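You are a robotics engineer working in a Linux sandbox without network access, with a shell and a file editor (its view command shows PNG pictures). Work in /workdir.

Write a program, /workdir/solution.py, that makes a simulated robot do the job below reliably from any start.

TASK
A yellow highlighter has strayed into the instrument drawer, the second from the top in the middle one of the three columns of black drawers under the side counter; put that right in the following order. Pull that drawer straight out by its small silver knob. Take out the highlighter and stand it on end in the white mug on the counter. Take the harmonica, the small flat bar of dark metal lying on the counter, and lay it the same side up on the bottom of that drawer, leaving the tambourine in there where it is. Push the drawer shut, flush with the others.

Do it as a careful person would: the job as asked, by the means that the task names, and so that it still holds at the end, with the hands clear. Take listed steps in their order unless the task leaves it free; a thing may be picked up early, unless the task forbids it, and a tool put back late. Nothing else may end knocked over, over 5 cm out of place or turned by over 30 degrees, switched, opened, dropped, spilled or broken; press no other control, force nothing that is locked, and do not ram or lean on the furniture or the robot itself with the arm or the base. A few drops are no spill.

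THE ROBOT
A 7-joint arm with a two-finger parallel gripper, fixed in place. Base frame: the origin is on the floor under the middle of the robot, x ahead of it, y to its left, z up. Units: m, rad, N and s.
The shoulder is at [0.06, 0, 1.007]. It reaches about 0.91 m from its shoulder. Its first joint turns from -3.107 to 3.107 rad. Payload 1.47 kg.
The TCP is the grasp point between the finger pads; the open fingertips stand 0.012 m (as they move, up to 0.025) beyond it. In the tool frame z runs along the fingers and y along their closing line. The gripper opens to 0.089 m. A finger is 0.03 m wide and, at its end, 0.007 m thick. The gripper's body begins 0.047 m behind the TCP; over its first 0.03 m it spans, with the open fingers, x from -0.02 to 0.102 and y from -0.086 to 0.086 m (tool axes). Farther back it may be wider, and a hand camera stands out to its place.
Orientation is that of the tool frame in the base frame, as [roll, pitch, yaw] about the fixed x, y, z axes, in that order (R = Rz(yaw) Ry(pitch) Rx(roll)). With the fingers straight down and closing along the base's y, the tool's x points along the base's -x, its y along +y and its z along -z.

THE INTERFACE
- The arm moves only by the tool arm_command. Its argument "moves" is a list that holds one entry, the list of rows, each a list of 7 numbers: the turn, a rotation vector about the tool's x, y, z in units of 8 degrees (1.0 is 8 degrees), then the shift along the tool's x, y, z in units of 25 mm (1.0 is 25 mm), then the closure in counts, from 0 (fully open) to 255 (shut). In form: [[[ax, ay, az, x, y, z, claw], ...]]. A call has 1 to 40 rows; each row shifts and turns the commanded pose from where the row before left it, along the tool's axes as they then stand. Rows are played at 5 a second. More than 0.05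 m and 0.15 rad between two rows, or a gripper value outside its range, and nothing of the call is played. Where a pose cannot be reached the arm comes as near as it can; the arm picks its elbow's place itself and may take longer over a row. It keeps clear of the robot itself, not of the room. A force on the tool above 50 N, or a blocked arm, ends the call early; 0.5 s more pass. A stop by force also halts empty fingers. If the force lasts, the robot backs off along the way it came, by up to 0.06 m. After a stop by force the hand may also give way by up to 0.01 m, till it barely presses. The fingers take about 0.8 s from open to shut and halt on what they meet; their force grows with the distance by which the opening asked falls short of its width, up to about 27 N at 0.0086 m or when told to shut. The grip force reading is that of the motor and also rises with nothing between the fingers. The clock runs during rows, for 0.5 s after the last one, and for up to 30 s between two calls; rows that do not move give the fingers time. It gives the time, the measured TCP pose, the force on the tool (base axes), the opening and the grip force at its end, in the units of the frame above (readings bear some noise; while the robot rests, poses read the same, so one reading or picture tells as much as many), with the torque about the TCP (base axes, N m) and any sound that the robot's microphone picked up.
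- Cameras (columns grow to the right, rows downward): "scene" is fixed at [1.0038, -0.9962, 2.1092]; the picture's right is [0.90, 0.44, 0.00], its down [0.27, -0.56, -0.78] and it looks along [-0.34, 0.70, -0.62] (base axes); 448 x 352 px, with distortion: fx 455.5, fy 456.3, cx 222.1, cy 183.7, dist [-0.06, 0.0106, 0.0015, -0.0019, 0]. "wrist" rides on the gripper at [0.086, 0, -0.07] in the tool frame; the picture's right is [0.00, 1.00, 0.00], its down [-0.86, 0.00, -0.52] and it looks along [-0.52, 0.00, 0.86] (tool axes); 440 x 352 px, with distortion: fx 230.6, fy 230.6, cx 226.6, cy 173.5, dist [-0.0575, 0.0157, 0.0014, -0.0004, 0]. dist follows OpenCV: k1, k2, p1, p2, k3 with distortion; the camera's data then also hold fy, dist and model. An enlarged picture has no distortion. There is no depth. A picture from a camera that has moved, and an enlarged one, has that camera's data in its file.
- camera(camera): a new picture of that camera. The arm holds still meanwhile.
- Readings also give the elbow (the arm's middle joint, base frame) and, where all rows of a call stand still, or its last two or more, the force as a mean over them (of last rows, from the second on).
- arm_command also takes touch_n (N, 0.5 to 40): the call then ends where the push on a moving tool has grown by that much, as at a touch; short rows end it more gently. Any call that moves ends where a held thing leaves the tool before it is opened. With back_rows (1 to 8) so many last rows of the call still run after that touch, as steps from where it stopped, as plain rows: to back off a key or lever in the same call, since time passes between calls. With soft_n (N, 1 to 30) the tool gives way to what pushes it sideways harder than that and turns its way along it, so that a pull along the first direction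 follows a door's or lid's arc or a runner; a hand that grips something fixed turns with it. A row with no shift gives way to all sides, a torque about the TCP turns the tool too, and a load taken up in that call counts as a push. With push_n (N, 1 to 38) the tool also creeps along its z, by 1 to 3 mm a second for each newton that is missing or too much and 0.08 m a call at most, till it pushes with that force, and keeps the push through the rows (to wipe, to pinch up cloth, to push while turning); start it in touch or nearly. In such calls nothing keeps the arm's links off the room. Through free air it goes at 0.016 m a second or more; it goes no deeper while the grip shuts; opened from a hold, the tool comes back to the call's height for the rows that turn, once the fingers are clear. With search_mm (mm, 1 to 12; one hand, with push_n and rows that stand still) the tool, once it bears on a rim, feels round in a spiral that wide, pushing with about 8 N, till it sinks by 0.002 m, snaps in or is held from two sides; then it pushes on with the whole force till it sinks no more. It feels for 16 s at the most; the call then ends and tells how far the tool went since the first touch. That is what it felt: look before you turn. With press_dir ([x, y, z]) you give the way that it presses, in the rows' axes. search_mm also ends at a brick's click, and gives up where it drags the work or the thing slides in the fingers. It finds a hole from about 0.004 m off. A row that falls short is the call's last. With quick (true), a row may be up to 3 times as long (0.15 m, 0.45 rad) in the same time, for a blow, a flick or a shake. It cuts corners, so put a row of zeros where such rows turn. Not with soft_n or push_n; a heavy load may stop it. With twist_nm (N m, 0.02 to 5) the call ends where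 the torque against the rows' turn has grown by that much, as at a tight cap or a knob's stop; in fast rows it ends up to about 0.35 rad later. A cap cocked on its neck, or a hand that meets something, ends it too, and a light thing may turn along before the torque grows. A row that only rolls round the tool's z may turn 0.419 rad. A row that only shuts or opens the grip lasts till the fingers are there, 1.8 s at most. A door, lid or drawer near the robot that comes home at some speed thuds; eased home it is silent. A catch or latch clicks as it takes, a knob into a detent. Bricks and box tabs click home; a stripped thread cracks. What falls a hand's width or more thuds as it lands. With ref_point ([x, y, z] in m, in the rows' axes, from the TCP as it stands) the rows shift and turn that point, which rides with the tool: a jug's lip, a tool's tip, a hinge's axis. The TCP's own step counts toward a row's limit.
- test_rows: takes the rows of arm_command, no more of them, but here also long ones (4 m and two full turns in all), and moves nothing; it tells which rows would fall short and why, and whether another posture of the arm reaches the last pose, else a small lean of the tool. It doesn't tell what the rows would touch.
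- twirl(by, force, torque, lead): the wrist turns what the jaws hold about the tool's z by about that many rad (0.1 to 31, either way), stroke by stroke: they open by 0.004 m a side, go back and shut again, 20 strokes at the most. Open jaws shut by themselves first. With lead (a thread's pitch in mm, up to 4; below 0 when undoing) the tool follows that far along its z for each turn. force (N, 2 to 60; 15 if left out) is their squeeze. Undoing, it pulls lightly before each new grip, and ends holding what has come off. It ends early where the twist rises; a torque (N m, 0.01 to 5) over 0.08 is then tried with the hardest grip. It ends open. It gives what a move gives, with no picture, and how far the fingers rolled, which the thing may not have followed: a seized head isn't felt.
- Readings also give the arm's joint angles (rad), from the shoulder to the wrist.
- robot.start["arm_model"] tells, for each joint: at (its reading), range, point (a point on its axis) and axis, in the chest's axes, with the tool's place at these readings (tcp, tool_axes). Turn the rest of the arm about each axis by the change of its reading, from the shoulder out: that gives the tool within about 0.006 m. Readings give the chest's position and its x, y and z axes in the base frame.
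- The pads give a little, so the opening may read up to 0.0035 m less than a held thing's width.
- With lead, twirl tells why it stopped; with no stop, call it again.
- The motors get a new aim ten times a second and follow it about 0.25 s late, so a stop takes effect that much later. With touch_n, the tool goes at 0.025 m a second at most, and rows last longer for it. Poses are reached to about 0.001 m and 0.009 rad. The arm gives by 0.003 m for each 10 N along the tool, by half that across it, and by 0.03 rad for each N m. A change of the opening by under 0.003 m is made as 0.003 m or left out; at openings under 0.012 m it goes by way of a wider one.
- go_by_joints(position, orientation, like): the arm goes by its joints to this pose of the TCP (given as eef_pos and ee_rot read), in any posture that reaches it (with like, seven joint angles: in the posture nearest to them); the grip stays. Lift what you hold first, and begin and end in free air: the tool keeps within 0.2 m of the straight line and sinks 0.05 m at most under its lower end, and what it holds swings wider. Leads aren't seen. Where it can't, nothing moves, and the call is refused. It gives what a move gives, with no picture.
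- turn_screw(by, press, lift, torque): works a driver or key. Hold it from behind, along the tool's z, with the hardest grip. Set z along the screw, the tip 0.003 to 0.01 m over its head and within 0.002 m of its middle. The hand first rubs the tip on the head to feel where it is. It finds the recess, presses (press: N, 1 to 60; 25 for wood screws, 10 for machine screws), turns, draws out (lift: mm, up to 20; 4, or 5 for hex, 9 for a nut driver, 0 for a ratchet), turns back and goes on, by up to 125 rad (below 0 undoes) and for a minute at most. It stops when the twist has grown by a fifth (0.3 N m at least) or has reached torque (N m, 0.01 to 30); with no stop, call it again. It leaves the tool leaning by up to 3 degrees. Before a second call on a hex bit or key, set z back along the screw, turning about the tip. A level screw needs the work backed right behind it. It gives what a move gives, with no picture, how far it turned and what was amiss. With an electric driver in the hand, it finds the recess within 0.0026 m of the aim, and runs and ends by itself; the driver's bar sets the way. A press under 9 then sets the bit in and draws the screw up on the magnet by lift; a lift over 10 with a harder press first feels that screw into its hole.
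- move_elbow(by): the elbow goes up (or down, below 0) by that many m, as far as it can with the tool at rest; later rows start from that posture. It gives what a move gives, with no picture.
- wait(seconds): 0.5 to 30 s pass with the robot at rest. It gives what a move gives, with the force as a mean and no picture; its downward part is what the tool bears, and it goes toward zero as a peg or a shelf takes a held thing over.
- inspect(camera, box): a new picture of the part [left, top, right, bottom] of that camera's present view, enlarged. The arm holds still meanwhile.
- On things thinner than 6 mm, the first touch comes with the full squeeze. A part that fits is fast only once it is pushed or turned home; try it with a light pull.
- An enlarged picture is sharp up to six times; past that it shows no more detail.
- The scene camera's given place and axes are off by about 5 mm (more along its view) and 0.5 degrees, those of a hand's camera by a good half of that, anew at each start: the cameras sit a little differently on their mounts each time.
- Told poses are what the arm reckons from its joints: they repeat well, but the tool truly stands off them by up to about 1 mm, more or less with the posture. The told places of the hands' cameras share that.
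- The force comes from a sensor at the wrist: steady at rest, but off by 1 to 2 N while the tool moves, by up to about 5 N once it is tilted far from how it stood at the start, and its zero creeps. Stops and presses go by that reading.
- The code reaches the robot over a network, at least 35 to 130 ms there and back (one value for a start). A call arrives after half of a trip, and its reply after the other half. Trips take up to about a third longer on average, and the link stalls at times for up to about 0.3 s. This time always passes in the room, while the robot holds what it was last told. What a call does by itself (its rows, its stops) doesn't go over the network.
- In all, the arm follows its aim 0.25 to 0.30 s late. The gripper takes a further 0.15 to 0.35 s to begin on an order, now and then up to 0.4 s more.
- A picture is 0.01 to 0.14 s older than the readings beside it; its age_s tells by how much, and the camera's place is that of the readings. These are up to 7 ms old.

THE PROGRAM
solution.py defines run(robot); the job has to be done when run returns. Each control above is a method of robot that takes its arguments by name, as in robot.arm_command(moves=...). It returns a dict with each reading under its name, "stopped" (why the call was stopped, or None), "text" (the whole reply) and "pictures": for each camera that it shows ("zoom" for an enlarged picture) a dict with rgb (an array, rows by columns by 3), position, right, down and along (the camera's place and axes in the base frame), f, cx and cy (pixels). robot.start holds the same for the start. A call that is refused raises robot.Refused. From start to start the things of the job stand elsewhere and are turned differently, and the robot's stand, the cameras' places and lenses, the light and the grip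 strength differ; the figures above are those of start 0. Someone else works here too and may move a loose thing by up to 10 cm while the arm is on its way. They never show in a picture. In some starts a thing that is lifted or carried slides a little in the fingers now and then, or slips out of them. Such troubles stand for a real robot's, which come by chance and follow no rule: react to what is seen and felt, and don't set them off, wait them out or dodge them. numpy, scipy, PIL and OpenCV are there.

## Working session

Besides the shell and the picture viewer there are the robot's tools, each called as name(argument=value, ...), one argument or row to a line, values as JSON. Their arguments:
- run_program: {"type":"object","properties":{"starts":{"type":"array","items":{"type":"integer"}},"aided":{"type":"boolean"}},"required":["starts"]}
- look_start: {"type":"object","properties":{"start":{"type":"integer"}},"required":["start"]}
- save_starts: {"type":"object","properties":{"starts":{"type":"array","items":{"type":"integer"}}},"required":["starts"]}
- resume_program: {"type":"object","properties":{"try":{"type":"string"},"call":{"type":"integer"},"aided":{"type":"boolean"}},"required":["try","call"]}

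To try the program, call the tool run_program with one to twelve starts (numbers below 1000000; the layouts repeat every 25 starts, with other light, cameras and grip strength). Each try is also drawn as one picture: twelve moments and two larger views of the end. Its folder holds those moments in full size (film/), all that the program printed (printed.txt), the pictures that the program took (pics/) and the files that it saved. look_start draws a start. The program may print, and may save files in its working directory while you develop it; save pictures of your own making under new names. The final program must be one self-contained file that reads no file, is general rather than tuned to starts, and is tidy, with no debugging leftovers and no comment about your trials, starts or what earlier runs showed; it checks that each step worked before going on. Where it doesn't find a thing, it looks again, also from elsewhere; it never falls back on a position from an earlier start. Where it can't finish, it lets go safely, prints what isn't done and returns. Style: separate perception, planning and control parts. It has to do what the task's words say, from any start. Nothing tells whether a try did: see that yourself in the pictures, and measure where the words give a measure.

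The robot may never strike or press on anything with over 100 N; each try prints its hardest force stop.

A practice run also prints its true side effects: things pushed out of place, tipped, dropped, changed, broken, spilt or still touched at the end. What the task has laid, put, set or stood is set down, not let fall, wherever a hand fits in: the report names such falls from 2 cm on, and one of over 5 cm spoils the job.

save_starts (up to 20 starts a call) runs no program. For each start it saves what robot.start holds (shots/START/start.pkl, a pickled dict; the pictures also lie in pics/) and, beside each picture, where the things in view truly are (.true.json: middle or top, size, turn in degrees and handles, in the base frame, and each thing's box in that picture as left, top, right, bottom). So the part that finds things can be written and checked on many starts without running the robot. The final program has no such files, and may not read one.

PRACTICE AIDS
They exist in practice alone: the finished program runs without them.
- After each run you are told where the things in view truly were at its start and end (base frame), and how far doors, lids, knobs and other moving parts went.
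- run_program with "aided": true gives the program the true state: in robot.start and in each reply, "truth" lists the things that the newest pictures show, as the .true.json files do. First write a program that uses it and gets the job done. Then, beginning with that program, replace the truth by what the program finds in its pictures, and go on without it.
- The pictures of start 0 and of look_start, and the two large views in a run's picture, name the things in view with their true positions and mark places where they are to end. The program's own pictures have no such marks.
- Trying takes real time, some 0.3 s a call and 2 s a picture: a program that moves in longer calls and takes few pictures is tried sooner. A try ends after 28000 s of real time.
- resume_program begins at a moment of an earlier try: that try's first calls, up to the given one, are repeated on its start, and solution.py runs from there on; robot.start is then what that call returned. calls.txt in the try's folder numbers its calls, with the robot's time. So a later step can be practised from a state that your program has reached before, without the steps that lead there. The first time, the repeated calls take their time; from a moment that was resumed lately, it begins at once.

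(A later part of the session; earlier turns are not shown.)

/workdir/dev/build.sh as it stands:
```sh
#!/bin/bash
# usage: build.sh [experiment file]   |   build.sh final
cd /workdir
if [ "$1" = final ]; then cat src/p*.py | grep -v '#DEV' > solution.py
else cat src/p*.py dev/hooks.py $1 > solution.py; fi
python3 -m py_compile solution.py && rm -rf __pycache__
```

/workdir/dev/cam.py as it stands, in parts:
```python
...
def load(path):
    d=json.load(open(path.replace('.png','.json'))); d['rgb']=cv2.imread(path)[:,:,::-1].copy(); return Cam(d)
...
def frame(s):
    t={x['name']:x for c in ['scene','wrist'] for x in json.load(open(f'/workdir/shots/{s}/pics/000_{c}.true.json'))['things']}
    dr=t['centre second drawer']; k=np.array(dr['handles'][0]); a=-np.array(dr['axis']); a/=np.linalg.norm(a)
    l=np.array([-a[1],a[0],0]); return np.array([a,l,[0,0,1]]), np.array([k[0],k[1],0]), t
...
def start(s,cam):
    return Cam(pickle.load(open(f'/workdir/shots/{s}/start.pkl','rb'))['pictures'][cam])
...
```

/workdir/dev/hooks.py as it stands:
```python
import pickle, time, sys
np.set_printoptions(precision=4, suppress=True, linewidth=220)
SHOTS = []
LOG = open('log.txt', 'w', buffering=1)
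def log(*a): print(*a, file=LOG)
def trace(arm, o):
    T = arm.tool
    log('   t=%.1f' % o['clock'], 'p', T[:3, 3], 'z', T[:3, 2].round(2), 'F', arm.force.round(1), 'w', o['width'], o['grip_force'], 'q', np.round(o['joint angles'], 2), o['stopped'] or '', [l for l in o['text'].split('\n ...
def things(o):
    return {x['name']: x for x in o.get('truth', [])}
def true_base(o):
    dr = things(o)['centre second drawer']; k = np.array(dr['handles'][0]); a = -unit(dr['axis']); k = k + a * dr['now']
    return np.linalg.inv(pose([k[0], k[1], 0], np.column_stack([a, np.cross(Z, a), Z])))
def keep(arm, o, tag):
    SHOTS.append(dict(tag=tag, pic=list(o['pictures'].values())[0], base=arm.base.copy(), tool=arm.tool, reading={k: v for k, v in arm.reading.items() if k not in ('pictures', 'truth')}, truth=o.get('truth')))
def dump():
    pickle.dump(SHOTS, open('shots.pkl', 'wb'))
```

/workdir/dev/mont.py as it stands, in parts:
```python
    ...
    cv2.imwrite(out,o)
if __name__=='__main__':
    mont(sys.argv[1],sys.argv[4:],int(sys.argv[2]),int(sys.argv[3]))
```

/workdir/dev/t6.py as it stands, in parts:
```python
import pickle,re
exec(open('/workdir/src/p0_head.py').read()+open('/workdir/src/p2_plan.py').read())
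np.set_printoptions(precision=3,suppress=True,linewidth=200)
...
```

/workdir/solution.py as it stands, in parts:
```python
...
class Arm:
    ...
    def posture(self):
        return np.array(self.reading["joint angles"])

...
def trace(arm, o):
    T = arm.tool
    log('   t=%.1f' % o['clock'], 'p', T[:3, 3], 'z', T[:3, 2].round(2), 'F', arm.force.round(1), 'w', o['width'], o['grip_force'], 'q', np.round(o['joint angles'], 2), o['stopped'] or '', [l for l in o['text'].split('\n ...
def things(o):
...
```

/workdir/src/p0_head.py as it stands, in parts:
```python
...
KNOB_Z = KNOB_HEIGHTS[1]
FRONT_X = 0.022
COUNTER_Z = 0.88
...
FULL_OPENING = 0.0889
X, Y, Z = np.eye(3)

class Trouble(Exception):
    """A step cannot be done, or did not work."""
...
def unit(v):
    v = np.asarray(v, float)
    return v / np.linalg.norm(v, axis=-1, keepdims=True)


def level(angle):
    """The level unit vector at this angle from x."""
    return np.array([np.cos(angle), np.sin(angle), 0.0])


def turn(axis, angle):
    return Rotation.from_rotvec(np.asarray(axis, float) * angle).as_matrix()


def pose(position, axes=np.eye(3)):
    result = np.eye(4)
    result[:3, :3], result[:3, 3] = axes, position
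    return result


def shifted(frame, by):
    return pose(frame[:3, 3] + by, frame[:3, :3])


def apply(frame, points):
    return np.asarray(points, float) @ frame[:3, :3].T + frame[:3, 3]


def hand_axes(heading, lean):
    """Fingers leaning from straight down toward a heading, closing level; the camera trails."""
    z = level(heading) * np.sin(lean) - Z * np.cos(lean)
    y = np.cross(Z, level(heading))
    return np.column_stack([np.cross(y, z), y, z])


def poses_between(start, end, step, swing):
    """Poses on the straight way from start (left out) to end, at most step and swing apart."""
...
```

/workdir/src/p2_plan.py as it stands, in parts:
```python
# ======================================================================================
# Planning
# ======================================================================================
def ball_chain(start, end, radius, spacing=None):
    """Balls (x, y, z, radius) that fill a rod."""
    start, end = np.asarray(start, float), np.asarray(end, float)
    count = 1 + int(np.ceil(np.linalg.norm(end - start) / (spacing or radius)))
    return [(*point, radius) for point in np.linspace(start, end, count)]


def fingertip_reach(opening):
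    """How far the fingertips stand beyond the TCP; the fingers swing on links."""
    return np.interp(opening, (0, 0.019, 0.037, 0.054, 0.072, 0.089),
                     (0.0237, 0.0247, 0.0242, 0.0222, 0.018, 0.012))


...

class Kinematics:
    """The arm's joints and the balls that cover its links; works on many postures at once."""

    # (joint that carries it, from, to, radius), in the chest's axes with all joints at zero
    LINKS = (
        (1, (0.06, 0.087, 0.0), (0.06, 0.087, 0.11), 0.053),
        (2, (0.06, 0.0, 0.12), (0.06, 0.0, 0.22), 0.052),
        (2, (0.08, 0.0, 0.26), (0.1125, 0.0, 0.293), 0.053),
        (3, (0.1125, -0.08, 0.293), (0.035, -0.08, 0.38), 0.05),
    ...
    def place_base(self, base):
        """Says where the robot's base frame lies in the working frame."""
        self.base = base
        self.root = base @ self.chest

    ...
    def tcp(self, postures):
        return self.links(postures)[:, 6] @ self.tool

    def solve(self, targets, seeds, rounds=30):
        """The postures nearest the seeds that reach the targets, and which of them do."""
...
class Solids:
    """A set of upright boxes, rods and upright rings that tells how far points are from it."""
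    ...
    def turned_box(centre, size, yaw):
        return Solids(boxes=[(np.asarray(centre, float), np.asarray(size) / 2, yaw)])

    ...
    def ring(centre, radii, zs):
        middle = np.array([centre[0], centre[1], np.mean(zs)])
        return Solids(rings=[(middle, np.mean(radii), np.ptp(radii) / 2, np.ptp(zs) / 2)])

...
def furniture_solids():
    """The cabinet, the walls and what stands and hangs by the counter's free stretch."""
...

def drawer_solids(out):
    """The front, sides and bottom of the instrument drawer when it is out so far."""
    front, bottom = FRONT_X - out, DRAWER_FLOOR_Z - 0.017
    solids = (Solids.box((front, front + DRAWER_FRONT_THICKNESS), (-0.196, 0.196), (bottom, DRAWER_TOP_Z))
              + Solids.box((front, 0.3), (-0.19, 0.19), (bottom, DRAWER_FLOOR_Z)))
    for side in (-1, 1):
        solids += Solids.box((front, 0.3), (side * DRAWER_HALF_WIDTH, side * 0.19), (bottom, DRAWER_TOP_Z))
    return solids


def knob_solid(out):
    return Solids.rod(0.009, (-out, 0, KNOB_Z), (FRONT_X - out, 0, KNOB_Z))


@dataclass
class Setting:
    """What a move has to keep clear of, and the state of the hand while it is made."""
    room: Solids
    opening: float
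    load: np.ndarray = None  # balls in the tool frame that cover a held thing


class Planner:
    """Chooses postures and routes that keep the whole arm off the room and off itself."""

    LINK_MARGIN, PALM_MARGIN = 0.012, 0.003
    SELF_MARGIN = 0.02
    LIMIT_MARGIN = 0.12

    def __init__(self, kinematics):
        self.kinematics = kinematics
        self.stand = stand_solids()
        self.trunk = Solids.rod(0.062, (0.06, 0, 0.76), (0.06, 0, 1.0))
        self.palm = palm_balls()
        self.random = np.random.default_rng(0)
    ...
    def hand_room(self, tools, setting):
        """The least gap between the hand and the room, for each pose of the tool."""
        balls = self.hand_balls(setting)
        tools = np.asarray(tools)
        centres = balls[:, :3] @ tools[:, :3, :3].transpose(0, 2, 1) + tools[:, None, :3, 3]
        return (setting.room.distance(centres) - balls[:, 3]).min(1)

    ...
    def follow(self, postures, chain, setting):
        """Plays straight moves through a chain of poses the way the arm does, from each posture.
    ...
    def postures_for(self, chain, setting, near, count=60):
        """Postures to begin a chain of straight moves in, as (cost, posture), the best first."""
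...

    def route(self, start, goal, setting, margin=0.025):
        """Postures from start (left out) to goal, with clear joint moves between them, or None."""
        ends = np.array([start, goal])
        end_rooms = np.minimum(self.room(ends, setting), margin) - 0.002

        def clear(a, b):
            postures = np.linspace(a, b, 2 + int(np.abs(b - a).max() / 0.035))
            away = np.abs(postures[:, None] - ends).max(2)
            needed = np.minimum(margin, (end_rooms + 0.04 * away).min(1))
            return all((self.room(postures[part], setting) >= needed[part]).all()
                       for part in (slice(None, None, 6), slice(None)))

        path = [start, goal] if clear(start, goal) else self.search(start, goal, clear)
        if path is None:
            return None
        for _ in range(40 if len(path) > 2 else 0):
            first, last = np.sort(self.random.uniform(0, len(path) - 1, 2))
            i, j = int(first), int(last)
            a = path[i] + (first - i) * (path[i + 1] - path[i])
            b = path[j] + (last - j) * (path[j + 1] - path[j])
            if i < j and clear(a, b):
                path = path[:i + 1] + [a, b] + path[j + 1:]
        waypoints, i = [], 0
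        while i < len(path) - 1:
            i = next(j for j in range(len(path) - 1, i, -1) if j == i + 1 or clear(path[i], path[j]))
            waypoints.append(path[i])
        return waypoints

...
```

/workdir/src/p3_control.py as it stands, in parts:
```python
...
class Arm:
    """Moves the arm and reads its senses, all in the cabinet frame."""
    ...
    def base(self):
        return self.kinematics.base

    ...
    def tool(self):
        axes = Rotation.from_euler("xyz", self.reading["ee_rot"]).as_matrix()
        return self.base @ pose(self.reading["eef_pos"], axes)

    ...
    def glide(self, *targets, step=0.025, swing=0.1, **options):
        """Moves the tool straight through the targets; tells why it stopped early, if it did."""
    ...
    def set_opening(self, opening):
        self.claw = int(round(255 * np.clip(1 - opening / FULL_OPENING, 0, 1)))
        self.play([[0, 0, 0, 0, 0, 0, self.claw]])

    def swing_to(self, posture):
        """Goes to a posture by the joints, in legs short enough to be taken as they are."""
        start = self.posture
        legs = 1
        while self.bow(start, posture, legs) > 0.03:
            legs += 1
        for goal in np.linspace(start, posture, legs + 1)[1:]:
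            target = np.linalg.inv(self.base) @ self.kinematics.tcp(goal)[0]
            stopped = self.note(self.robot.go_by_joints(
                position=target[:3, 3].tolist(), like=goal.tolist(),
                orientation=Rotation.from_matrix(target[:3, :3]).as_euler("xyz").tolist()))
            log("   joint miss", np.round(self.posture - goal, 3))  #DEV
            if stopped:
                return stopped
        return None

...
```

View /workdir/pics/m.png

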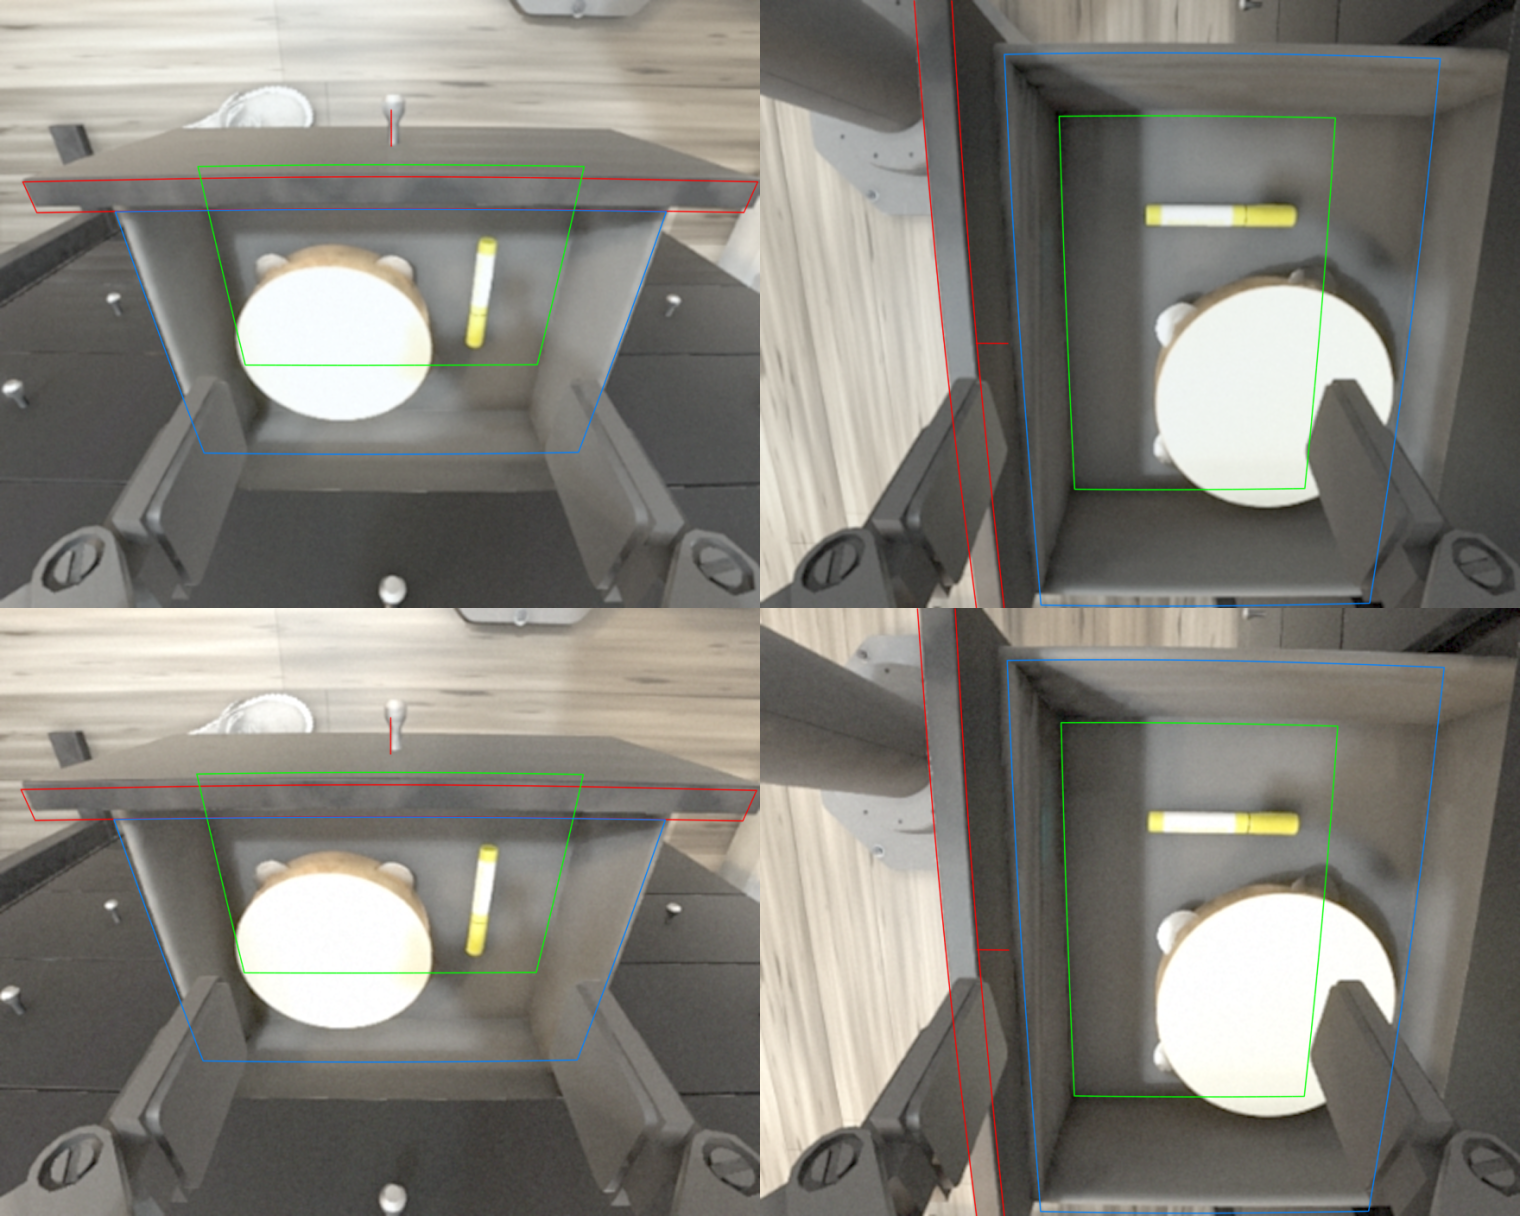

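```bash
cd /workdir/src; python3 - <<'EOF'
s=open('p0_head.py').read()
a=s.index('FRONT_X ='); b=s.index('X, Y, Z =')
s=s[:a]+'''FRONT_X = 0.023
COUNTER_Z = 0.88
COUNTER_X = (-0.02, 0.41)
DRAWER_TRAVEL = 0.26
DRAWER_FLOOR_Z = 0.504
DRAWER_HALF_WIDTH = 0.173
DRAWER_INSIDE_X = (0.053, 0.35)  # when shut

# Shapes of the loose things.
MUG_RADIUS, MUG_WALL, MUG_HEIGHT, MUG_FLOOR = 0.039, 0.004, 0.095, 0.008
MUG_HANDLE_REACH = 0.077
HARMONICA_SIZE = (0.102, 0.028, 0.021)
HIGHLIGHTER_SIZE = (0.1225, 0.016, 0.016)
TAMBOURINE_RADIUS, TAMBOURINE_HEIGHT = 0.104, 0.048

# The hand.
FULL_OPENING = 0.0889
PAD_HALF_WIDTH = 0.016

'''+s[b:]
s=s.replace('''# ======================================================================================
# Geometry''','''@dataclass
class Bar:
    """A long thing that lies on a level surface."""
    centre: np.ndarray
    yaw: float
    size: tuple

    @property
    def ground(self):
        return self.centre[2] - self.size[2] / 2


@dataclass
class Mug:
    foot: np.ndarray  # the middle of its base
    handle_yaw: float


# ======================================================================================
# Geometry''')
open('p0_head.py','w').write(s)

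s=open('p2_plan.py').read()
a=s.index('def drawer_solids'); b=s.index('def knob_solid')
s=s[:a]+'''def drawer_solids(out):
    """The front, sides and bottom of the instrument drawer when it is out so far."""
    front, inside, bottom, rim = FRONT_X - out, DRAWER_INSIDE_X[0] - out, 0.488, 0.634
    solids = (Solids.box((front, front + 0.019), (-0.197, 0.197), (bottom, 0.664))
              + Solids.box((front, inside), (-0.19, 0.19), (bottom, rim))
              + Solids.box((front, 0.3), (-0.19, 0.19), (bottom, DRAWER_FLOOR_Z)))
    for side in (-1, 1):
        solids += Solids.box((front, 0.3), (side * DRAWER_HALF_WIDTH, side * 0.19), (bottom, rim))
    return solids


def mug_solids(mug):
    """The mug's wall and handle, a little enlarged."""
    heights = (COUNTER_Z, COUNTER_Z + MUG_HEIGHT + 0.001)
    length = MUG_HANDLE_REACH + 0.004 - MUG_RADIUS
    middle = mug.foot + level(mug.handle_yaw) * (MUG_RADIUS + length / 2) + Z * 0.05
    return (Solids.ring(mug.foot, (MUG_RADIUS - MUG_WALL - 0.003, MUG_RADIUS + 0.003), heights)
            + Solids.turned_box(middle, (length, 0.024, 0.08), mug.handle_yaw))


def bar_solid(bar):
    return Solids.turned_box(bar.centre, np.add(bar.size, (0.006, 0.006, 0)), bar.yaw)


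def tambourine_solid(centre):
    return Solids.ring(centre, (-TAMBOURINE_RADIUS, TAMBOURINE_RADIUS * 0) if False else (0, TAMBOURINE_RADIUS),
                       (DRAWER_FLOOR_Z, DRAWER_FLOOR_Z + TAMBOURINE_HEIGHT + 0.002))


'''.replace("(-TAMBOURINE_RADIUS, TAMBOURINE_RADIUS * 0) if False else ","")+s[b:]

s=s.replace('''class Planner:''','''@dataclass
class Way:
    """One way to do a step: straight moves through a chain of poses, and how little it is liked."""
    chain: list
    cost: float = 0.0
    detail: object = None


class Planner:''')

a=s.index('    def route('); b=s.index('        path = [start, goal] if clear')
s=s[:a]+'''    def hand_fits(self, ways, setting):
        """The ways in which the hand touches nothing, the tight ones made dearer, the best first."""
        fitting = []
        for way in ways:
            if self.hand_room(way.chain, setting).min() <= 0:
                continue
            poses = way.chain[:1] + [between for start, end in zip(way.chain, way.chain[1:])
                                     for between in poses_between(start, end, 0.012, 0.1)]
            if self.hand_room(poses, setting).min() > 0:
                beside = self.hand_room([shifted(between, Z * 0.012) for between in poses], setting).min()
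                tightness = 3 * max(0, 1 - beside / 0.012) ** 2
                fitting.append(Way(way.chain, way.cost + tightness, way.detail))
        return sorted(fitting, key=lambda way: way.cost)

    def choices(self, ways, setting, near):
        """(way, posture to begin it in) for the ways that the arm can go, the best first."""
        found = []
        for way in self.hand_fits(ways, setting)[:80]:
            if len(found) >= 24 or (found and way.cost > min(cost for cost, _, _ in found)):
                break
            found += [(way.cost + cost, way, posture)
                      for cost, posture in self.postures_for(way.chain, setting, near)[:2]]
        return [(way, posture) for _, way, posture in sorted(found, key=lambda entry: entry[0])]

    def can_glide(self, posture, chain, setting):
        """Whether straight moves from this posture through the chain are clear and in reach."""
        chain = [self.kinematics.tcp(posture)[0], *chain]
        _, room, strain = self.follow(posture, chain, setting)
        return room[0] > -0.004 and strain[0] < 10 and bool(self.hand_fits([Way(chain)], setting))

    def clear_test(self, start, goal, setting, margin=0.025):
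        """A test of joint moves between start and goal; near these two it asks for less room."""
        ends = np.array([start, goal])
        end_rooms = np.minimum(self.room(ends, setting), margin) - 0.002

        def clear(a, b):
            postures = np.linspace(a, b, 2 + int(np.abs(b - a).max() / 0.03))
            away = np.abs(postures[:, None] - ends).max(2)
            needed = np.minimum(margin, (end_rooms + 0.03 * away).min(1))
            return all((self.room(postures[part], setting) >= needed[part]).all()
                       for part in (slice(None, None, 6), slice(None)))

        return clear

    def guided_route(self, start, goal, places, setting):
        """Like route, but the tool passes near the given places; None if that cannot be had."""
        arm, clear = self.kinematics, self.clear_test(start, goal, setting, 0.018)
        places = np.array([arm.tcp(start)[0, :3, 3], *places, arm.tcp(goal)[0, :3, 3]])
        lengths = np.cumsum(np.linalg.norm(np.diff(places, axis=0), axis=1))
        shares = lengths[:-1, None] / lengths[-1]
        for attempt in range(60):
            looseness = min(1, attempt / 30)
            pace = shares ** np.exp(self.random.normal(0, 0.7 * looseness, 7))
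            detour = np.sin(np.pi * shares) * self.random.normal(0, 0.3 * looseness, 7)
            seeds = start + pace * (goal - start) + detour
            targets = arm.tcp(seeds)
            targets[:, :3, 3] = places[1:-1] + self.random.normal(0, 0.02 * looseness, (len(seeds), 3))
            postures, reached = arm.solve(targets, seeds)
            path = [start, *postures, goal]
            if (reached.all() and self.strain(postures).max() < 10 and self.room(postures, setting).min() > 0
                    and all(clear(a, b) for a, b in zip(path, path[1:]))):
                return path[1:]
        return None

    def route(self, start, goal, setting):
        """Postures from start (left out) to goal, with clear joint moves between them, or None."""
        clear = self.clear_test(start, goal, setting)
'''+s[b:]
s+='''def knob_ways(out_now, out_after):
    """Ways to take the knob from its sides and slide the drawer: before, on, slid, off."""
    ways = []
    for lean in (0.55, 0.7, 0.85, 1.0):
        axes = hand_axes(0, lean)
        grasp = pose(np.array([-out_now, 0, KNOB_Z]) - axes[:, 2] * 0.013 + axes[:, 0] * 0.003, axes)
        slid, back = shifted(grasp, X * (out_now - out_after)), -axes[:, 2] * 0.06
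        ways.append(Way([shifted(grasp, back), grasp, slid, shifted(slid, back)], abs(lean - 0.8)))
    return ways


def bar_grasp(bar, heading, lean, along, camera_leads):
    """The pose that takes a lying bar by its sides, the fingers leaning toward a heading.

    The pads' middle is so far along that heading from the bar's middle, and they end just over the ground.
    """
    axes = hand_axes(heading + np.pi, -lean) if camera_leads else hand_axes(heading, lean)
    tip = fingertip_reach(bar.size[1])
    height = bar.ground + 0.0015 + tip * np.cos(lean) + PAD_HALF_WIDTH * abs(np.sin(lean))
    ahead = along - (height - bar.centre[2]) * np.tan(lean)
    return pose(np.append(bar.centre[:2], height) + level(heading) * ahead, axes)


def bar_frame(bar, heading):
    return pose(bar.centre, turn(Z, heading))


def bar_balls(size, held):
    """Balls that cover a bar whose frame (x along it) is given in the tool frame."""
    length, width, height = size
    radius, spread = height / 2, (width - height) / 2
    balls = np.array([ball for y in {-spread, spread} for ball in ball_chain(
        (radius - length / 2, y, 0), (length / 2 - radius, y, 0), radius, 1.5 * radius)])
    return np.column_stack([apply(held, balls[:, :3]), balls[:, 3]])


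def pick_way(bar, heading, lean, along, camera_leads, cost):
    """A way down to a grasp; its detail is the bar's frame in the tool frame, x toward the heading."""
    grasp = bar_grasp(bar, heading, lean, along, camera_leads)
    return Way([shifted(grasp, Z * 0.085), grasp], cost, np.linalg.inv(grasp) @ bar_frame(bar, heading))


def end_grasp_ways(bar):
    """Ways to take the highlighter by one end, leaning toward the end that goes into the mug."""
    return [pick_way(bar, heading, lean, inset - bar.size[0] / 2, camera_leads,
                     3 * abs(lean - 0.2) + 40 * abs(inset - 0.016))
            for heading in (bar.yaw, bar.yaw + np.pi) for camera_leads in (False, True)
            for lean in (0.1, 0.15, 0.2, 0.28) for inset in (0.016, 0.02)]


def middle_grasp_ways(bar):
    """Ways to take a bar from above, best upright and by its middle."""
    return [pick_way(bar, heading, lean, along, False, 2 * abs(lean) + 25 * abs(along))
            for heading in (bar.yaw, bar.yaw + np.pi)
            for lean in (0, -0.2, 0.2, -0.4, 0.4, -0.6, 0.6)
            for along in (0, -0.012, 0.012, -0.024, 0.024, -0.036, 0.036)]


def mug_stand_pose(mug, held, heading):
    """The tool's pose that stands the held highlighter in the mug, the fingers toward a heading."""
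    pointing = np.sign(held[2, 2])  # the bar's z points back at the hand
    facing = level(heading) * pointing
    axes = np.column_stack([-Z, np.cross(facing, -Z), facing])
    centre = mug.foot + Z * (MUG_FLOOR + HIGHLIGHTER_SIZE[0] / 2)
    return pose(centre, axes) @ np.linalg.inv(held)


def mug_ways(mug, held):
    """Ways into the mug: a look at it, over it, nearly down in it, and back up."""
    ways = []
    for heading in np.radians(np.arange(-120, 61, 12)):
        stand = mug_stand_pose(mug, held, heading)
        over = shifted(stand, Z * (MUG_HEIGHT - MUG_FLOOR + 0.022))
        camera_below = stand[2, 0] < 0
        for lean, back in ((0.65, 0.04), (0.8, 0.07)):
            axes = hand_axes(heading, lean) if camera_below else over[:3, :3]
            look = pose(mug.foot + Z * (over[2, 3] - COUNTER_Z) - level(heading) * back, axes)
            ways.append(Way([look, over, shifted(stand, Z * 0.003)], 0.2 * abs(heading + 0.3) + (lean - 0.65), heading))
    return ways


def drawer_lay_ways(held, size, out):
    """Ways to lay a held bar on the drawer's bottom, best lengthwise and in the open."""
    ways = []
    for x, y, yaw in itertools.product(np.arange(0.09, 0.25, 0.015) - out, np.arange(-0.105, 0.106, 0.015),
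                                       np.radians((0, 90, 180, 270))):
        bar = Bar(np.array([x, y, DRAWER_FLOOR_Z + size[2] / 2 + 0.003]), yaw, size)
        lay = bar_frame(bar, yaw) @ np.linalg.inv(held)
        ways.append(Way([shifted(lay, Z * 0.15), lay], 2 * abs(x + out - 0.155), bar))
    return ways


'''
open('p2_plan.py','w').write(s)

s=open('p3_control.py').read()
s=s.replace('''            log("   joint miss", np.round(self.posture - goal, 3))  #DEV\n''','''            if np.abs(self.posture - goal).max() > 0.1: log("   JOINT MISS", np.round(self.posture - goal, 3))  #DEV\n''')
open('p3_control.py','w').write(s)
EOF
cat > /workdir/dev/x2.py <<'EOF'
class Job:
    def __init__(s,robot):
        s.robot=robot; s.arm=Arm(robot); s.arm.kinematics.place_base(true_base(robot.start)); s.P=Planner(s.arm.kinematics)
        s.T={}; s.see(robot.start); s.fixed=furniture_solids()
    def see(s,o):
        B=s.arm.base; dy=np.arctan2(B[1,0],B[0,0])
        for n,t in things(o).items():
            if n in ('mug','harmonica','highlighter','highlighter cap','tambourine'):
                t=dict(t); t['c']=apply(B,t['centre']); t['y']=np.radians(t['yaw'])+dy
                if n not in s.T or np.linalg.norm(s.T[n]['c']-t['c'])>0.003: log('TRUTH',n,t['c'],round(np.degrees(t['y'])),t['tilt'])
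                s.T[n]=t
    def shot(s,tag,target=None,radius=0.08,cam='wrist'):
        if target is None: o=s.robot.camera(camera=cam)
        else:
            if cam=='wrist': T=s.arm.tool; p=apply(T,(0.086,0,-0.07)); R=np.array([[0,1,0],[-.856,0,-.517],[-.517,0,.856]])@T[:3,:3].T; d=s.robot.start['pictures'][cam]
            else: d=s.robot.start['pictures'][cam]; p=apply(s.arm.base,d['position']); R=np.array([d['right'],d['down'],d['along']])@s.arm.base[:3,:3].T
            q=R@(target-p); u=q[:2]/q[2]*d['f']+(d['cx'],d['cy']); r=radius/q[2]*d['f']; h,w=d['rgb'].shape[:2]
            box=[int(np.clip(u[0]-r*1.25,0,w-20)),int(np.clip(u[1]-r,0,h-20)),int(np.clip(u[0]+r*1.25,20,w)),int(np.clip(u[1]+r,20,h))]
            o=s.robot.inspect(camera=cam,box=box)
        keep(s.arm,o,tag); s.see(o)
    def mug(s):
        t=s.T['mug']; c=t['c']-0.019*level(t['y']); c[2]=COUNTER_Z; return Mug(c,t['y'])
    def harm(s):
        t=s.T['harmonica']; c=t['c'].copy(); c[2]=(COUNTER_Z if c[2]>.8 else DRAWER_FLOOR_Z)+.0105; return Bar(c,t['y'],HARMONICA_SIZE)
    def hl(s):
        a,b=s.T['highlighter']['c'],s.T['highlighter cap']['c']; yaw=np.arctan2(*(b-a)[1::-1]); c=a+level(yaw)*0.0078; c[2]=DRAWER_FLOOR_Z+.008
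        return Bar(c,yaw,HIGHLIGHTER_SIZE)
    def reach(s,ways,S,via=None,SR=None):
        t=time.process_time(); ch=s.P.choices(ways,S,s.arm.posture); log('choices',len(ch),round(time.process_time()-t,2)); SR=SR or S
        for planner in ([lambda q:s.P.guided_route(s.arm.posture,q,via,SR)] if via else [])+[lambda q:s.P.route(s.arm.posture,q,SR)]:
            for way,q in ch[:6]:
                r=planner(q); log(' route',r and len(r),'cost',round(way.cost,2),round(time.process_time()-t,2))
                if r:
                    for q in r:
                        st=s.arm.swing_to(q)
                        if st: raise Trouble(st)
                    return way
        raise Trouble('no way')
    def go(s):
        arm=s.arm; clutter=Solids.box((0,0.35),(0.05,0.5),(0.88,0.98))
        S=Setting(s.fixed+clutter+knob_solid(0),0.089)
        s.reach([Way([pose([-0.25,0.02,0.9],hand_axes(0,0.5))])],S); s.shot('front'); s.shot('scene',cam='scene')
        s.reach([Way([pose([-0.06,0.2,1.1],hand_axes(0.15,0.1))])],S); s.shot('survey1')
        s.shot('s1mug',s.T['mug']['c'],0.1);s.shot('s1harm',s.T['harmonica']['c'],0.08)
        s.reach([Way([pose([0.0,0.42,1.12],hand_axes(-0.7,0.0))])],S); s.shot('survey2')
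        s.shot('s2mug',s.T['mug']['c'],0.1);s.shot('s2harm',s.T['harmonica']['c'],0.08)
        arm.set_opening(0.04); log('== open')
        w=s.reach(knob_ways(0,0.26),Setting(s.fixed+clutter,0.04)); s.shot('knob')
        arm.glide(w.chain[1],step=0.015); arm.set_opening(0)
        arm.glide(shifted(w.chain[2],X*0.008),step=0.014); arm.glide(shifted(w.chain[2],-X*0.006),step=0.002,touch_n=6)
        arm.set_opening(0.04); arm.glide(w.chain[3]); s.shot('knob_out')
        room=s.fixed+drawer_solids(0.26)+knob_solid(0.26)
        s.reach([Way([pose([-0.12,0.05,0.74],hand_axes(np.pi,-0.3))])],Setting(room+clutter,0.04)); s.shot('drawer')
        room=room+tambourine_solid(s.T['tambourine']['c']); log('== highlighter')
        w=s.reach(end_grasp_ways(s.hl()),Setting(room+clutter,0.04)); s.shot('hl_pre'); held=w.detail; log('held',held)
        arm.glide(shifted(w.chain[1],Z*0.01),step=0.015); arm.glide(w.chain[1],step=0.003,touch_n=5); arm.set_opening(0); s.shot('hl_grip')
        arm.glide(w.chain[0],step=0.012); s.shot('hl_lift')
        S=Setting(room+mug_solids(s.mug())+bar_solid(s.harm()),0.016,bar_balls(HIGHLIGHTER_SIZE,held))
        w=s.reach(mug_ways(s.mug(),held),S,via=[(-0.14,0.11,0.78),(-0.14,0.14,0.95),(-0.07,0.17,1.1)]); s.shot('mug_look'); s.shot('mug_look_scene',s.mug().foot+Z*.12,.16,'scene')
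        stand=mug_stand_pose(s.mug(),held,w.detail); over=shifted(stand,Z*0.109)
        arm.glide(over,step=0.015); s.shot('mug_over')
        arm.glide(shifted(stand,Z*0.008),step=0.005,touch_n=3); arm.glide(shifted(stand,-Z*0.008),step=0.001,touch_n=2.5); log('stand miss',arm.tool[:3,3]-stand[:3,3]); s.shot('mug_in'); s.shot('mug_in_scene',s.mug().foot+Z*.06,.1,'scene')
        arm.set_opening(0.04); s.shot('mug_rel'); arm.glide(shifted(arm.tool,Z*0.03-level(w.detail)*0.04),over,w.chain[0],step=0.012); s.shot('mug_after'); log('HL',s.T['highlighter']['c'],s.T['highlighter']['tilt'])
        room+=mug_solids(s.mug())+Solids.ring(s.mug().foot,(0,0.045),(0.9,1.015)); log('== harmonica')
        arm.set_opening(0.046)
        for i in range(3):
            h=s.harm(); w=s.reach(middle_grasp_ways(h),Setting(room,0.046)); s.shot('harm_pre'); held=w.detail
            if np.linalg.norm(s.harm().centre-h.centre)<0.004: break
        arm.glide(shifted(w.chain[1],Z*0.01),step=0.015); arm.glide(w.chain[1],step=0.003,touch_n=5); arm.set_opening(0); s.shot('harm_grip')
        arm.glide(w.chain[0],step=0.012); s.shot('harm_lift')
        w=s.reach(drawer_lay_ways(held,HARMONICA_SIZE,0.26),Setting(room,0.046,bar_balls(HARMONICA_SIZE,held)),via=[(-0.05,0.17,1.0),(-0.12,0.14,0.96),(-0.12,0.11,0.8)]); s.shot('lay_pre'); log(w.detail)
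        arm.glide(shifted(w.chain[1],Z*0.008),step=0.012); arm.glide(shifted(w.chain[1],-Z*0.01),step=0.0012,touch_n=2.5); log('lay miss',arm.tool[:3,3]-w.chain[1][:3,3])
        arm.set_opening(0.044); arm.glide(w.chain[0]); s.shot('lay_after'); log('== shut')
        w=s.reach(knob_ways(0.26,0),Setting(s.fixed+clutter,0.044),SR=Setting(room,0.044)); s.shot('knob2')
        arm.glide(w.chain[1],step=0.015); arm.set_opening(0)
        arm.glide(shifted(w.chain[2],-X*0.01),step=0.014); arm.glide(shifted(w.chain[2],X*0.008),step=0.0015,touch_n=6)
        arm.set_opening(0.04); arm.glide(w.chain[3]); s.shot('knob_end')
def run(robot):
    try: Job(robot).go()
    finally: dump()
EOF
cd /workdir; dev/build.sh dev/x2.py
```

```text
(no output)
```

run_program(
  starts=[0],
  aided=true,
)

```text
start 0: the program crashed; ended at 27 s after 20 calls; force stops 0; side effects: none; picture: runs/008_start0/film.png
truly, at the start (base frame, m): centre second drawer middle [0.745, 0.363, 0.547], slid to 0.0 (shut 0.0, open 0.26); mug middle [0.407, 0.583, 0.927], turned 164.0 degrees; harmonica middle [0.586, 0.458, 0.89], turned 135.0 degrees; lid middle [0.727, 0.28, 1.137], turned -45.0 degrees; water jug middle [0.725, 0.282, 1.01], turned -45.0 degrees
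truly, at the end (base frame, m): centre second drawer middle [0.745, 0.363, 0.547], slid to 0.0 (shut 0.0, open 0.26); mug middle [0.407, 0.583, 0.927], turned 164.0 degrees; harmonica middle [0.586, 0.458, 0.89], turned 135.0 degrees; water jug middle [0.725, 0.282, 1.01], turned -45.0 degrees; microphone cable middle [0.861, 0.232, 1.023]; red desk lamp middle [0.917, 0.405, 1.063], turned -45.0 degrees
truly, parts that move: centre second drawer slides from 0 (shut) to 260 (open) mm: 0 at the start, 0 to 0 on the way, 0 at the end; microphone channel fader slides from 0 (shut) to 56 (open) mm: -0 at the start, -0 to -0 on the way, -0 at the end; guitar channel fader slides from 0 (shut) to 56 (open) mm: -0 at the start, -0 to -0 on the way, -0 at the end; keys channel fader slides from 0 (shut) to 56 (open) mm: -0 at the start, -0 to -0 on the way, -0 at the end; computer channel fader slides from 0 (shut) to 56 (open) mm: -0 at the start, -0 to -0 on the way, -0 at the end; microphone pan knob turns from 0 (shut) to 270 (open) degrees: 135 at the start, 135 to 135 on the way, 135 at the end; aux channel fader slides from 0 (shut) to 56 (open) mm: -0 at the start, -0 to -0 on the way, -0 at the end; guitar pan knob turns from 0 (shut) to 270 (open) degrees: 135 at the start, 135 to 135 on the way, 135 at the end
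Traceback (most recent call last):
  File "solution.py", line 850, in run
    try: Job(robot).go()
         ~~~~~~~~~~~~~^^
  File "solution.py", line 816, in go
    s.reach([Way([pose([0.0,0.42,1.12],hand_axes(-0.7,0.0))])],S); s.shot('survey2')
    ~~~~~~~^^^^^^^^^^^^^^^^^^^^^^^^^^^^^^^^^^^^^^^^^^^^^^^^^^^^^^
  File "solution.py", line 809, in reach
    raise Trouble('no way')
<run_path>.Trouble: no way
```

```bash
cd /workdir/src; python3 - <<'EOF'
s=open('p2_plan.py').read()
s=s.replace('''def knob_ways(''','''def look_ways(target, heading, slant, distance):
    """Poses from which the hand camera sees a target above the fingers, best from the given side.

    The slant is the angle of the line of sight from straight down.
    """
    sight = unit((-0.37, 0, 0.93))
    ways = []
    for swing, tilt, stretch in itertools.product((0, -0.25, 0.25, -0.5, 0.5, -0.9, 0.9),
                                                  (0, -0.15, 0.15, 0.3, 0.5), (1, 0.85, 1.2)):
        axes = hand_axes(heading + swing, slant + tilt - np.arctan2(-sight[0], sight[2]))
        place = target - axes @ (HAND_CAMERA + sight * distance * stretch)
        ways.append(Way([pose(place, axes)], 2 * abs(swing) + 3 * abs(tilt) + 3 * abs(stretch - 1)))
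    return ways


def knob_ways(''')
open('p2_plan.py','w').write(s)
s=open('p0_head.py').read()
s=s.replace("PAD_HALF_WIDTH = 0.016\n","PAD_HALF_WIDTH = 0.016\nHAND_CAMERA = np.array([0.086, 0, -0.07])\n")
open('p0_head.py','w').write(s)
s=open('/workdir/dev/x2.py').read()
s=s.replace("[Way([pose([-0.06,0.2,1.1],hand_axes(0.15,0.1))])]","look_ways(np.array([.14,.27,.9]),0.2,0.7,0.38)").replace("[Way([pose([0.0,0.42,1.12],hand_axes(-0.7,0.0))])]","look_ways(np.array([.14,.25,.9]),-0.8,0.7,0.36)")
open('/workdir/dev/x2.py','w').write(s)
EOF
cat > /workdir/dev/fake.py <<'EOF'
"""Kinematic stand-in for planning tests."""
import sys,pickle,json,io,os,numpy as np,traceback,time
from scipy.spatial.transform import Rotation
os.makedirs('/tmp/fake',exist_ok=True); os.chdir('/tmp/fake')
G={'__name__':'sol'}; sys.modules['sol']=sys.modules[__name__]; exec(open('/workdir/solution.py').read(),G)
class Fake:
    class Refused(Exception): pass
    def __init__(s,n):
        s.start=pickle.load(open(f'/workdir/shots/{n}/start.pkl','rb'))
        t={x['name']:x for c in ['scene','wrist'] for x in json.load(open(f'/workdir/shots/{n}/pics/000_{c}.true.json'))['things']}
        s.start['truth']=list(t.values()); s.K=G['Kinematics'](s.start); s.q=np.array(s.start['joint angles']); s.w=.089; s.calls=0
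        Bi=np.linalg.inv(G['true_base'](s.start))
        for nme,c in (('highlighter',(-.083,.091,.512)),('highlighter cap',(-.034,.091,.512)),('tambourine',(-.026,-.06,.528))):
            s.start['truth'].append(dict(name=nme,centre=G['apply'](Bi,c).tolist(),yaw=0,tilt=90))
    def rd(s,stop=None):
        T=s.K.tcp(s.q)[0]; s.calls+=1
        return {'eef_pos':T[:3,3].tolist(),'ee_rot':Rotation.from_matrix(T[:3,:3]).as_euler('xyz').tolist(),'joint angles':s.q.tolist(),'force':[0,0,0],'width':s.w,'grip_force':0,'stopped':stop,'text':'','clock':0,'truth':s.start['truth']}
    def arm_command(s,moves,**kw):
        T=s.K.tcp(s.q)[0]
        for r in moves[0]:
            T=T@G['pose'](np.array(r[3:6])*.025,Rotation.from_rotvec(np.array(r[:3])*np.radians(8)).as_matrix())
            q,ok=s.K.solve(T,s.q); s.q=q[0]; s.w=max(.016,.0889*(1-r[6]/255))
            if not ok[0]: print('  SHORT'); return s.rd('short')
        return s.rd()
    def go_by_joints(s,position,orientation,like): s.q=np.array(like); return s.rd()
    def camera(s,camera,**k): return {'pictures':{camera:s.start['pictures'][camera]},'truth':s.start['truth']}
    inspect=camera
if __name__=='__main__':
    G['dump']=lambda:None
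    for n in map(int,sys.argv[1:]):
        G['LOG']=open(f'/tmp/fake/log{n}.txt','w',buffering=1); f=Fake(n); t=time.time()
        try: G['run'](f); r='ok'
        except Exception as e: r=traceback.format_exc().split('in go')[-1].split('\n')[1][:110]+repr(e)
        L=open(f'/tmp/fake/log{n}.txt').read()
        print(n,r,f.calls,round(time.time()-t,1),'routes',' '.join(l.split()[1] for l in L.split('\n') if l.startswith(' route')))
EOF
cd /workdir; dev/build.sh dev/x2.py; python3 dev/fake.py 0 1 2 3 4 5 6 7 8 9 10 11 12 13 14
```

```text
0   File "<string>", line 825, in reachTrouble('no way') 56 6.1 routes 2 3 4 6 3 2 4
1 ok 75 5.0 routes 2 5 3 4 3 2 4 1 4 3
2 ok 76 5.4 routes 3 2 2 4 3 2 4 3 4 4
3 ok 74 4.4 routes 2 3 1 7 4 2 4 2 4 5
4   File "<string>", line 825, in reachTrouble('no way') 46 4.5 routes 2 3 1 4 3 2 4
5 ok 72 5.8 routes 1 3 5 5 3 2 4 1 4 3
6 ok 76 5.3 routes 3 4 2 5 4 3 4 2 4 5
7   File "<string>", line 825, in reachTrouble('no way') 62 15.0 routes 7 5 1 5 2 2 4 3 None None None None None None None None
8 ok 80 7.3 routes 2 4 1 6 4 3 4 2 4 5
9   File "<string>", line 825, in reachTrouble('no way') 48 6.1 routes 2 3 1 7 4 2 4
10 ok 86 10.4 routes 2 4 6 4 3 2 4 3 None None None None None None 4 4
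11 ok 80 11.4 routes 3 4 2 4 2 2 4 3 None None None None None None None None None 7 4
12 ok 87 7.2 routes 3 5 4 3 2 2 4 6 None None 5 3
13 ok 83 14.7 routes 4 5 1 4 2 2 4 None 3 None None None None None None None None None 8 4
14 ok 76 13.4 routes 3 3 4 3 4 2 4 4 None None None None None None None None None None 4 3
```

run_program(
  starts=[1],
  aided=true,
)

```text
start 1: the program ran to its end; ended at 151 s after 101 calls; force stops 0; side effects: none; picture: runs/009_start1/film.png
truly, at the start (base frame, m): centre second drawer middle [0.745, 0.292, 0.547], slid to 0.0 (shut 0.0, open 0.26); mug middle [0.551, 0.54, 0.927], turned 157.0 degrees; harmonica middle [0.558, 0.313, 0.89], turned 53.0 degrees; lid middle [0.727, 0.21, 1.137], turned -45.0 degrees
truly, at the end (base frame, m): centre second drawer middle [0.745, 0.292, 0.547], slid to -0.0 (shut 0.0, open 0.26); highlighter middle [0.569, 0.534, 0.955], turned 59.0 degrees; mug middle [0.551, 0.54, 0.927], turned 157.0 degrees; centre first drawer middle [0.746, 0.292, 0.725], slid to 0.0 (shut 0.0, open 0.26); centre third drawer middle [0.745, 0.292, 0.369], slid to 0.0 (shut 0.0, open 0.26); water jug middle [0.725, 0.211, 1.01], turned -45.0 degrees; microphone channel fader middle [0.809, 0.054, 0.939], slid to -0.0 (shut 0.0, open 0.056); pick jar middle [0.872, 0.243, 0.905], turned -45.0 degrees; guitar channel fader middle [0.832, 0.033, 0.939], slid to -0.0 (shut 0.0, open 0.056); lid middle [0.872, 0.243, 0.927], turned -45.0 degrees; microphone pan knob middle [0.872, 0.122, 0.951], turned to 135.0 degrees (shut 0.0, open 270.0); keys channel fader middle [0.855, 0.012, 0.939], slid to -0.0 (shut 0.0, open 0.056); guitar pan knob middle [0.895, 0.102, 0.951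], turned to 135.0 degrees (shut 0.0, open 270.0); microphone send knob middle [0.893, 0.145, 0.957], turned to 135.0 degrees (shut 0.0, open 270.0); computer channel fader middle [0.878, -0.009, 0.939], slid to -0.0 (shut 0.0, open 0.056)
truly, parts that move: centre second drawer slides from 0 (shut) to 260 (open) mm: 0 at the start, 0 to 260 on the way, -0 at the end; microphone channel fader slides from 0 (shut) to 56 (open) mm: -0 at the start, -0 to -0 on the way, -0 at the end; guitar channel fader slides from 0 (shut) to 56 (open) mm: -0 at the start, -0 to -0 on the way, -0 at the end; keys channel fader slides from 0 (shut) to 56 (open) mm: -0 at the start, -0 to -0 on the way, -0 at the end; microphone pan knob turns from 0 (shut) to 270 (open) degrees: 135 at the start, 135 to 135 on the way, 135 at the end; computer channel fader slides from 0 (shut) to 56 (open) mm: -0 at the start, -0 to -0 on the way, -0 at the end; guitar pan knob turns from 0 (shut) to 270 (open) degrees: 135 at the start, 135 to 135 on the way, 135 at the end; microphone send knob turns from 0 (shut) to 270 (open) degrees: 135 at the start, 135 to 135 on the way, 135 at the end
```

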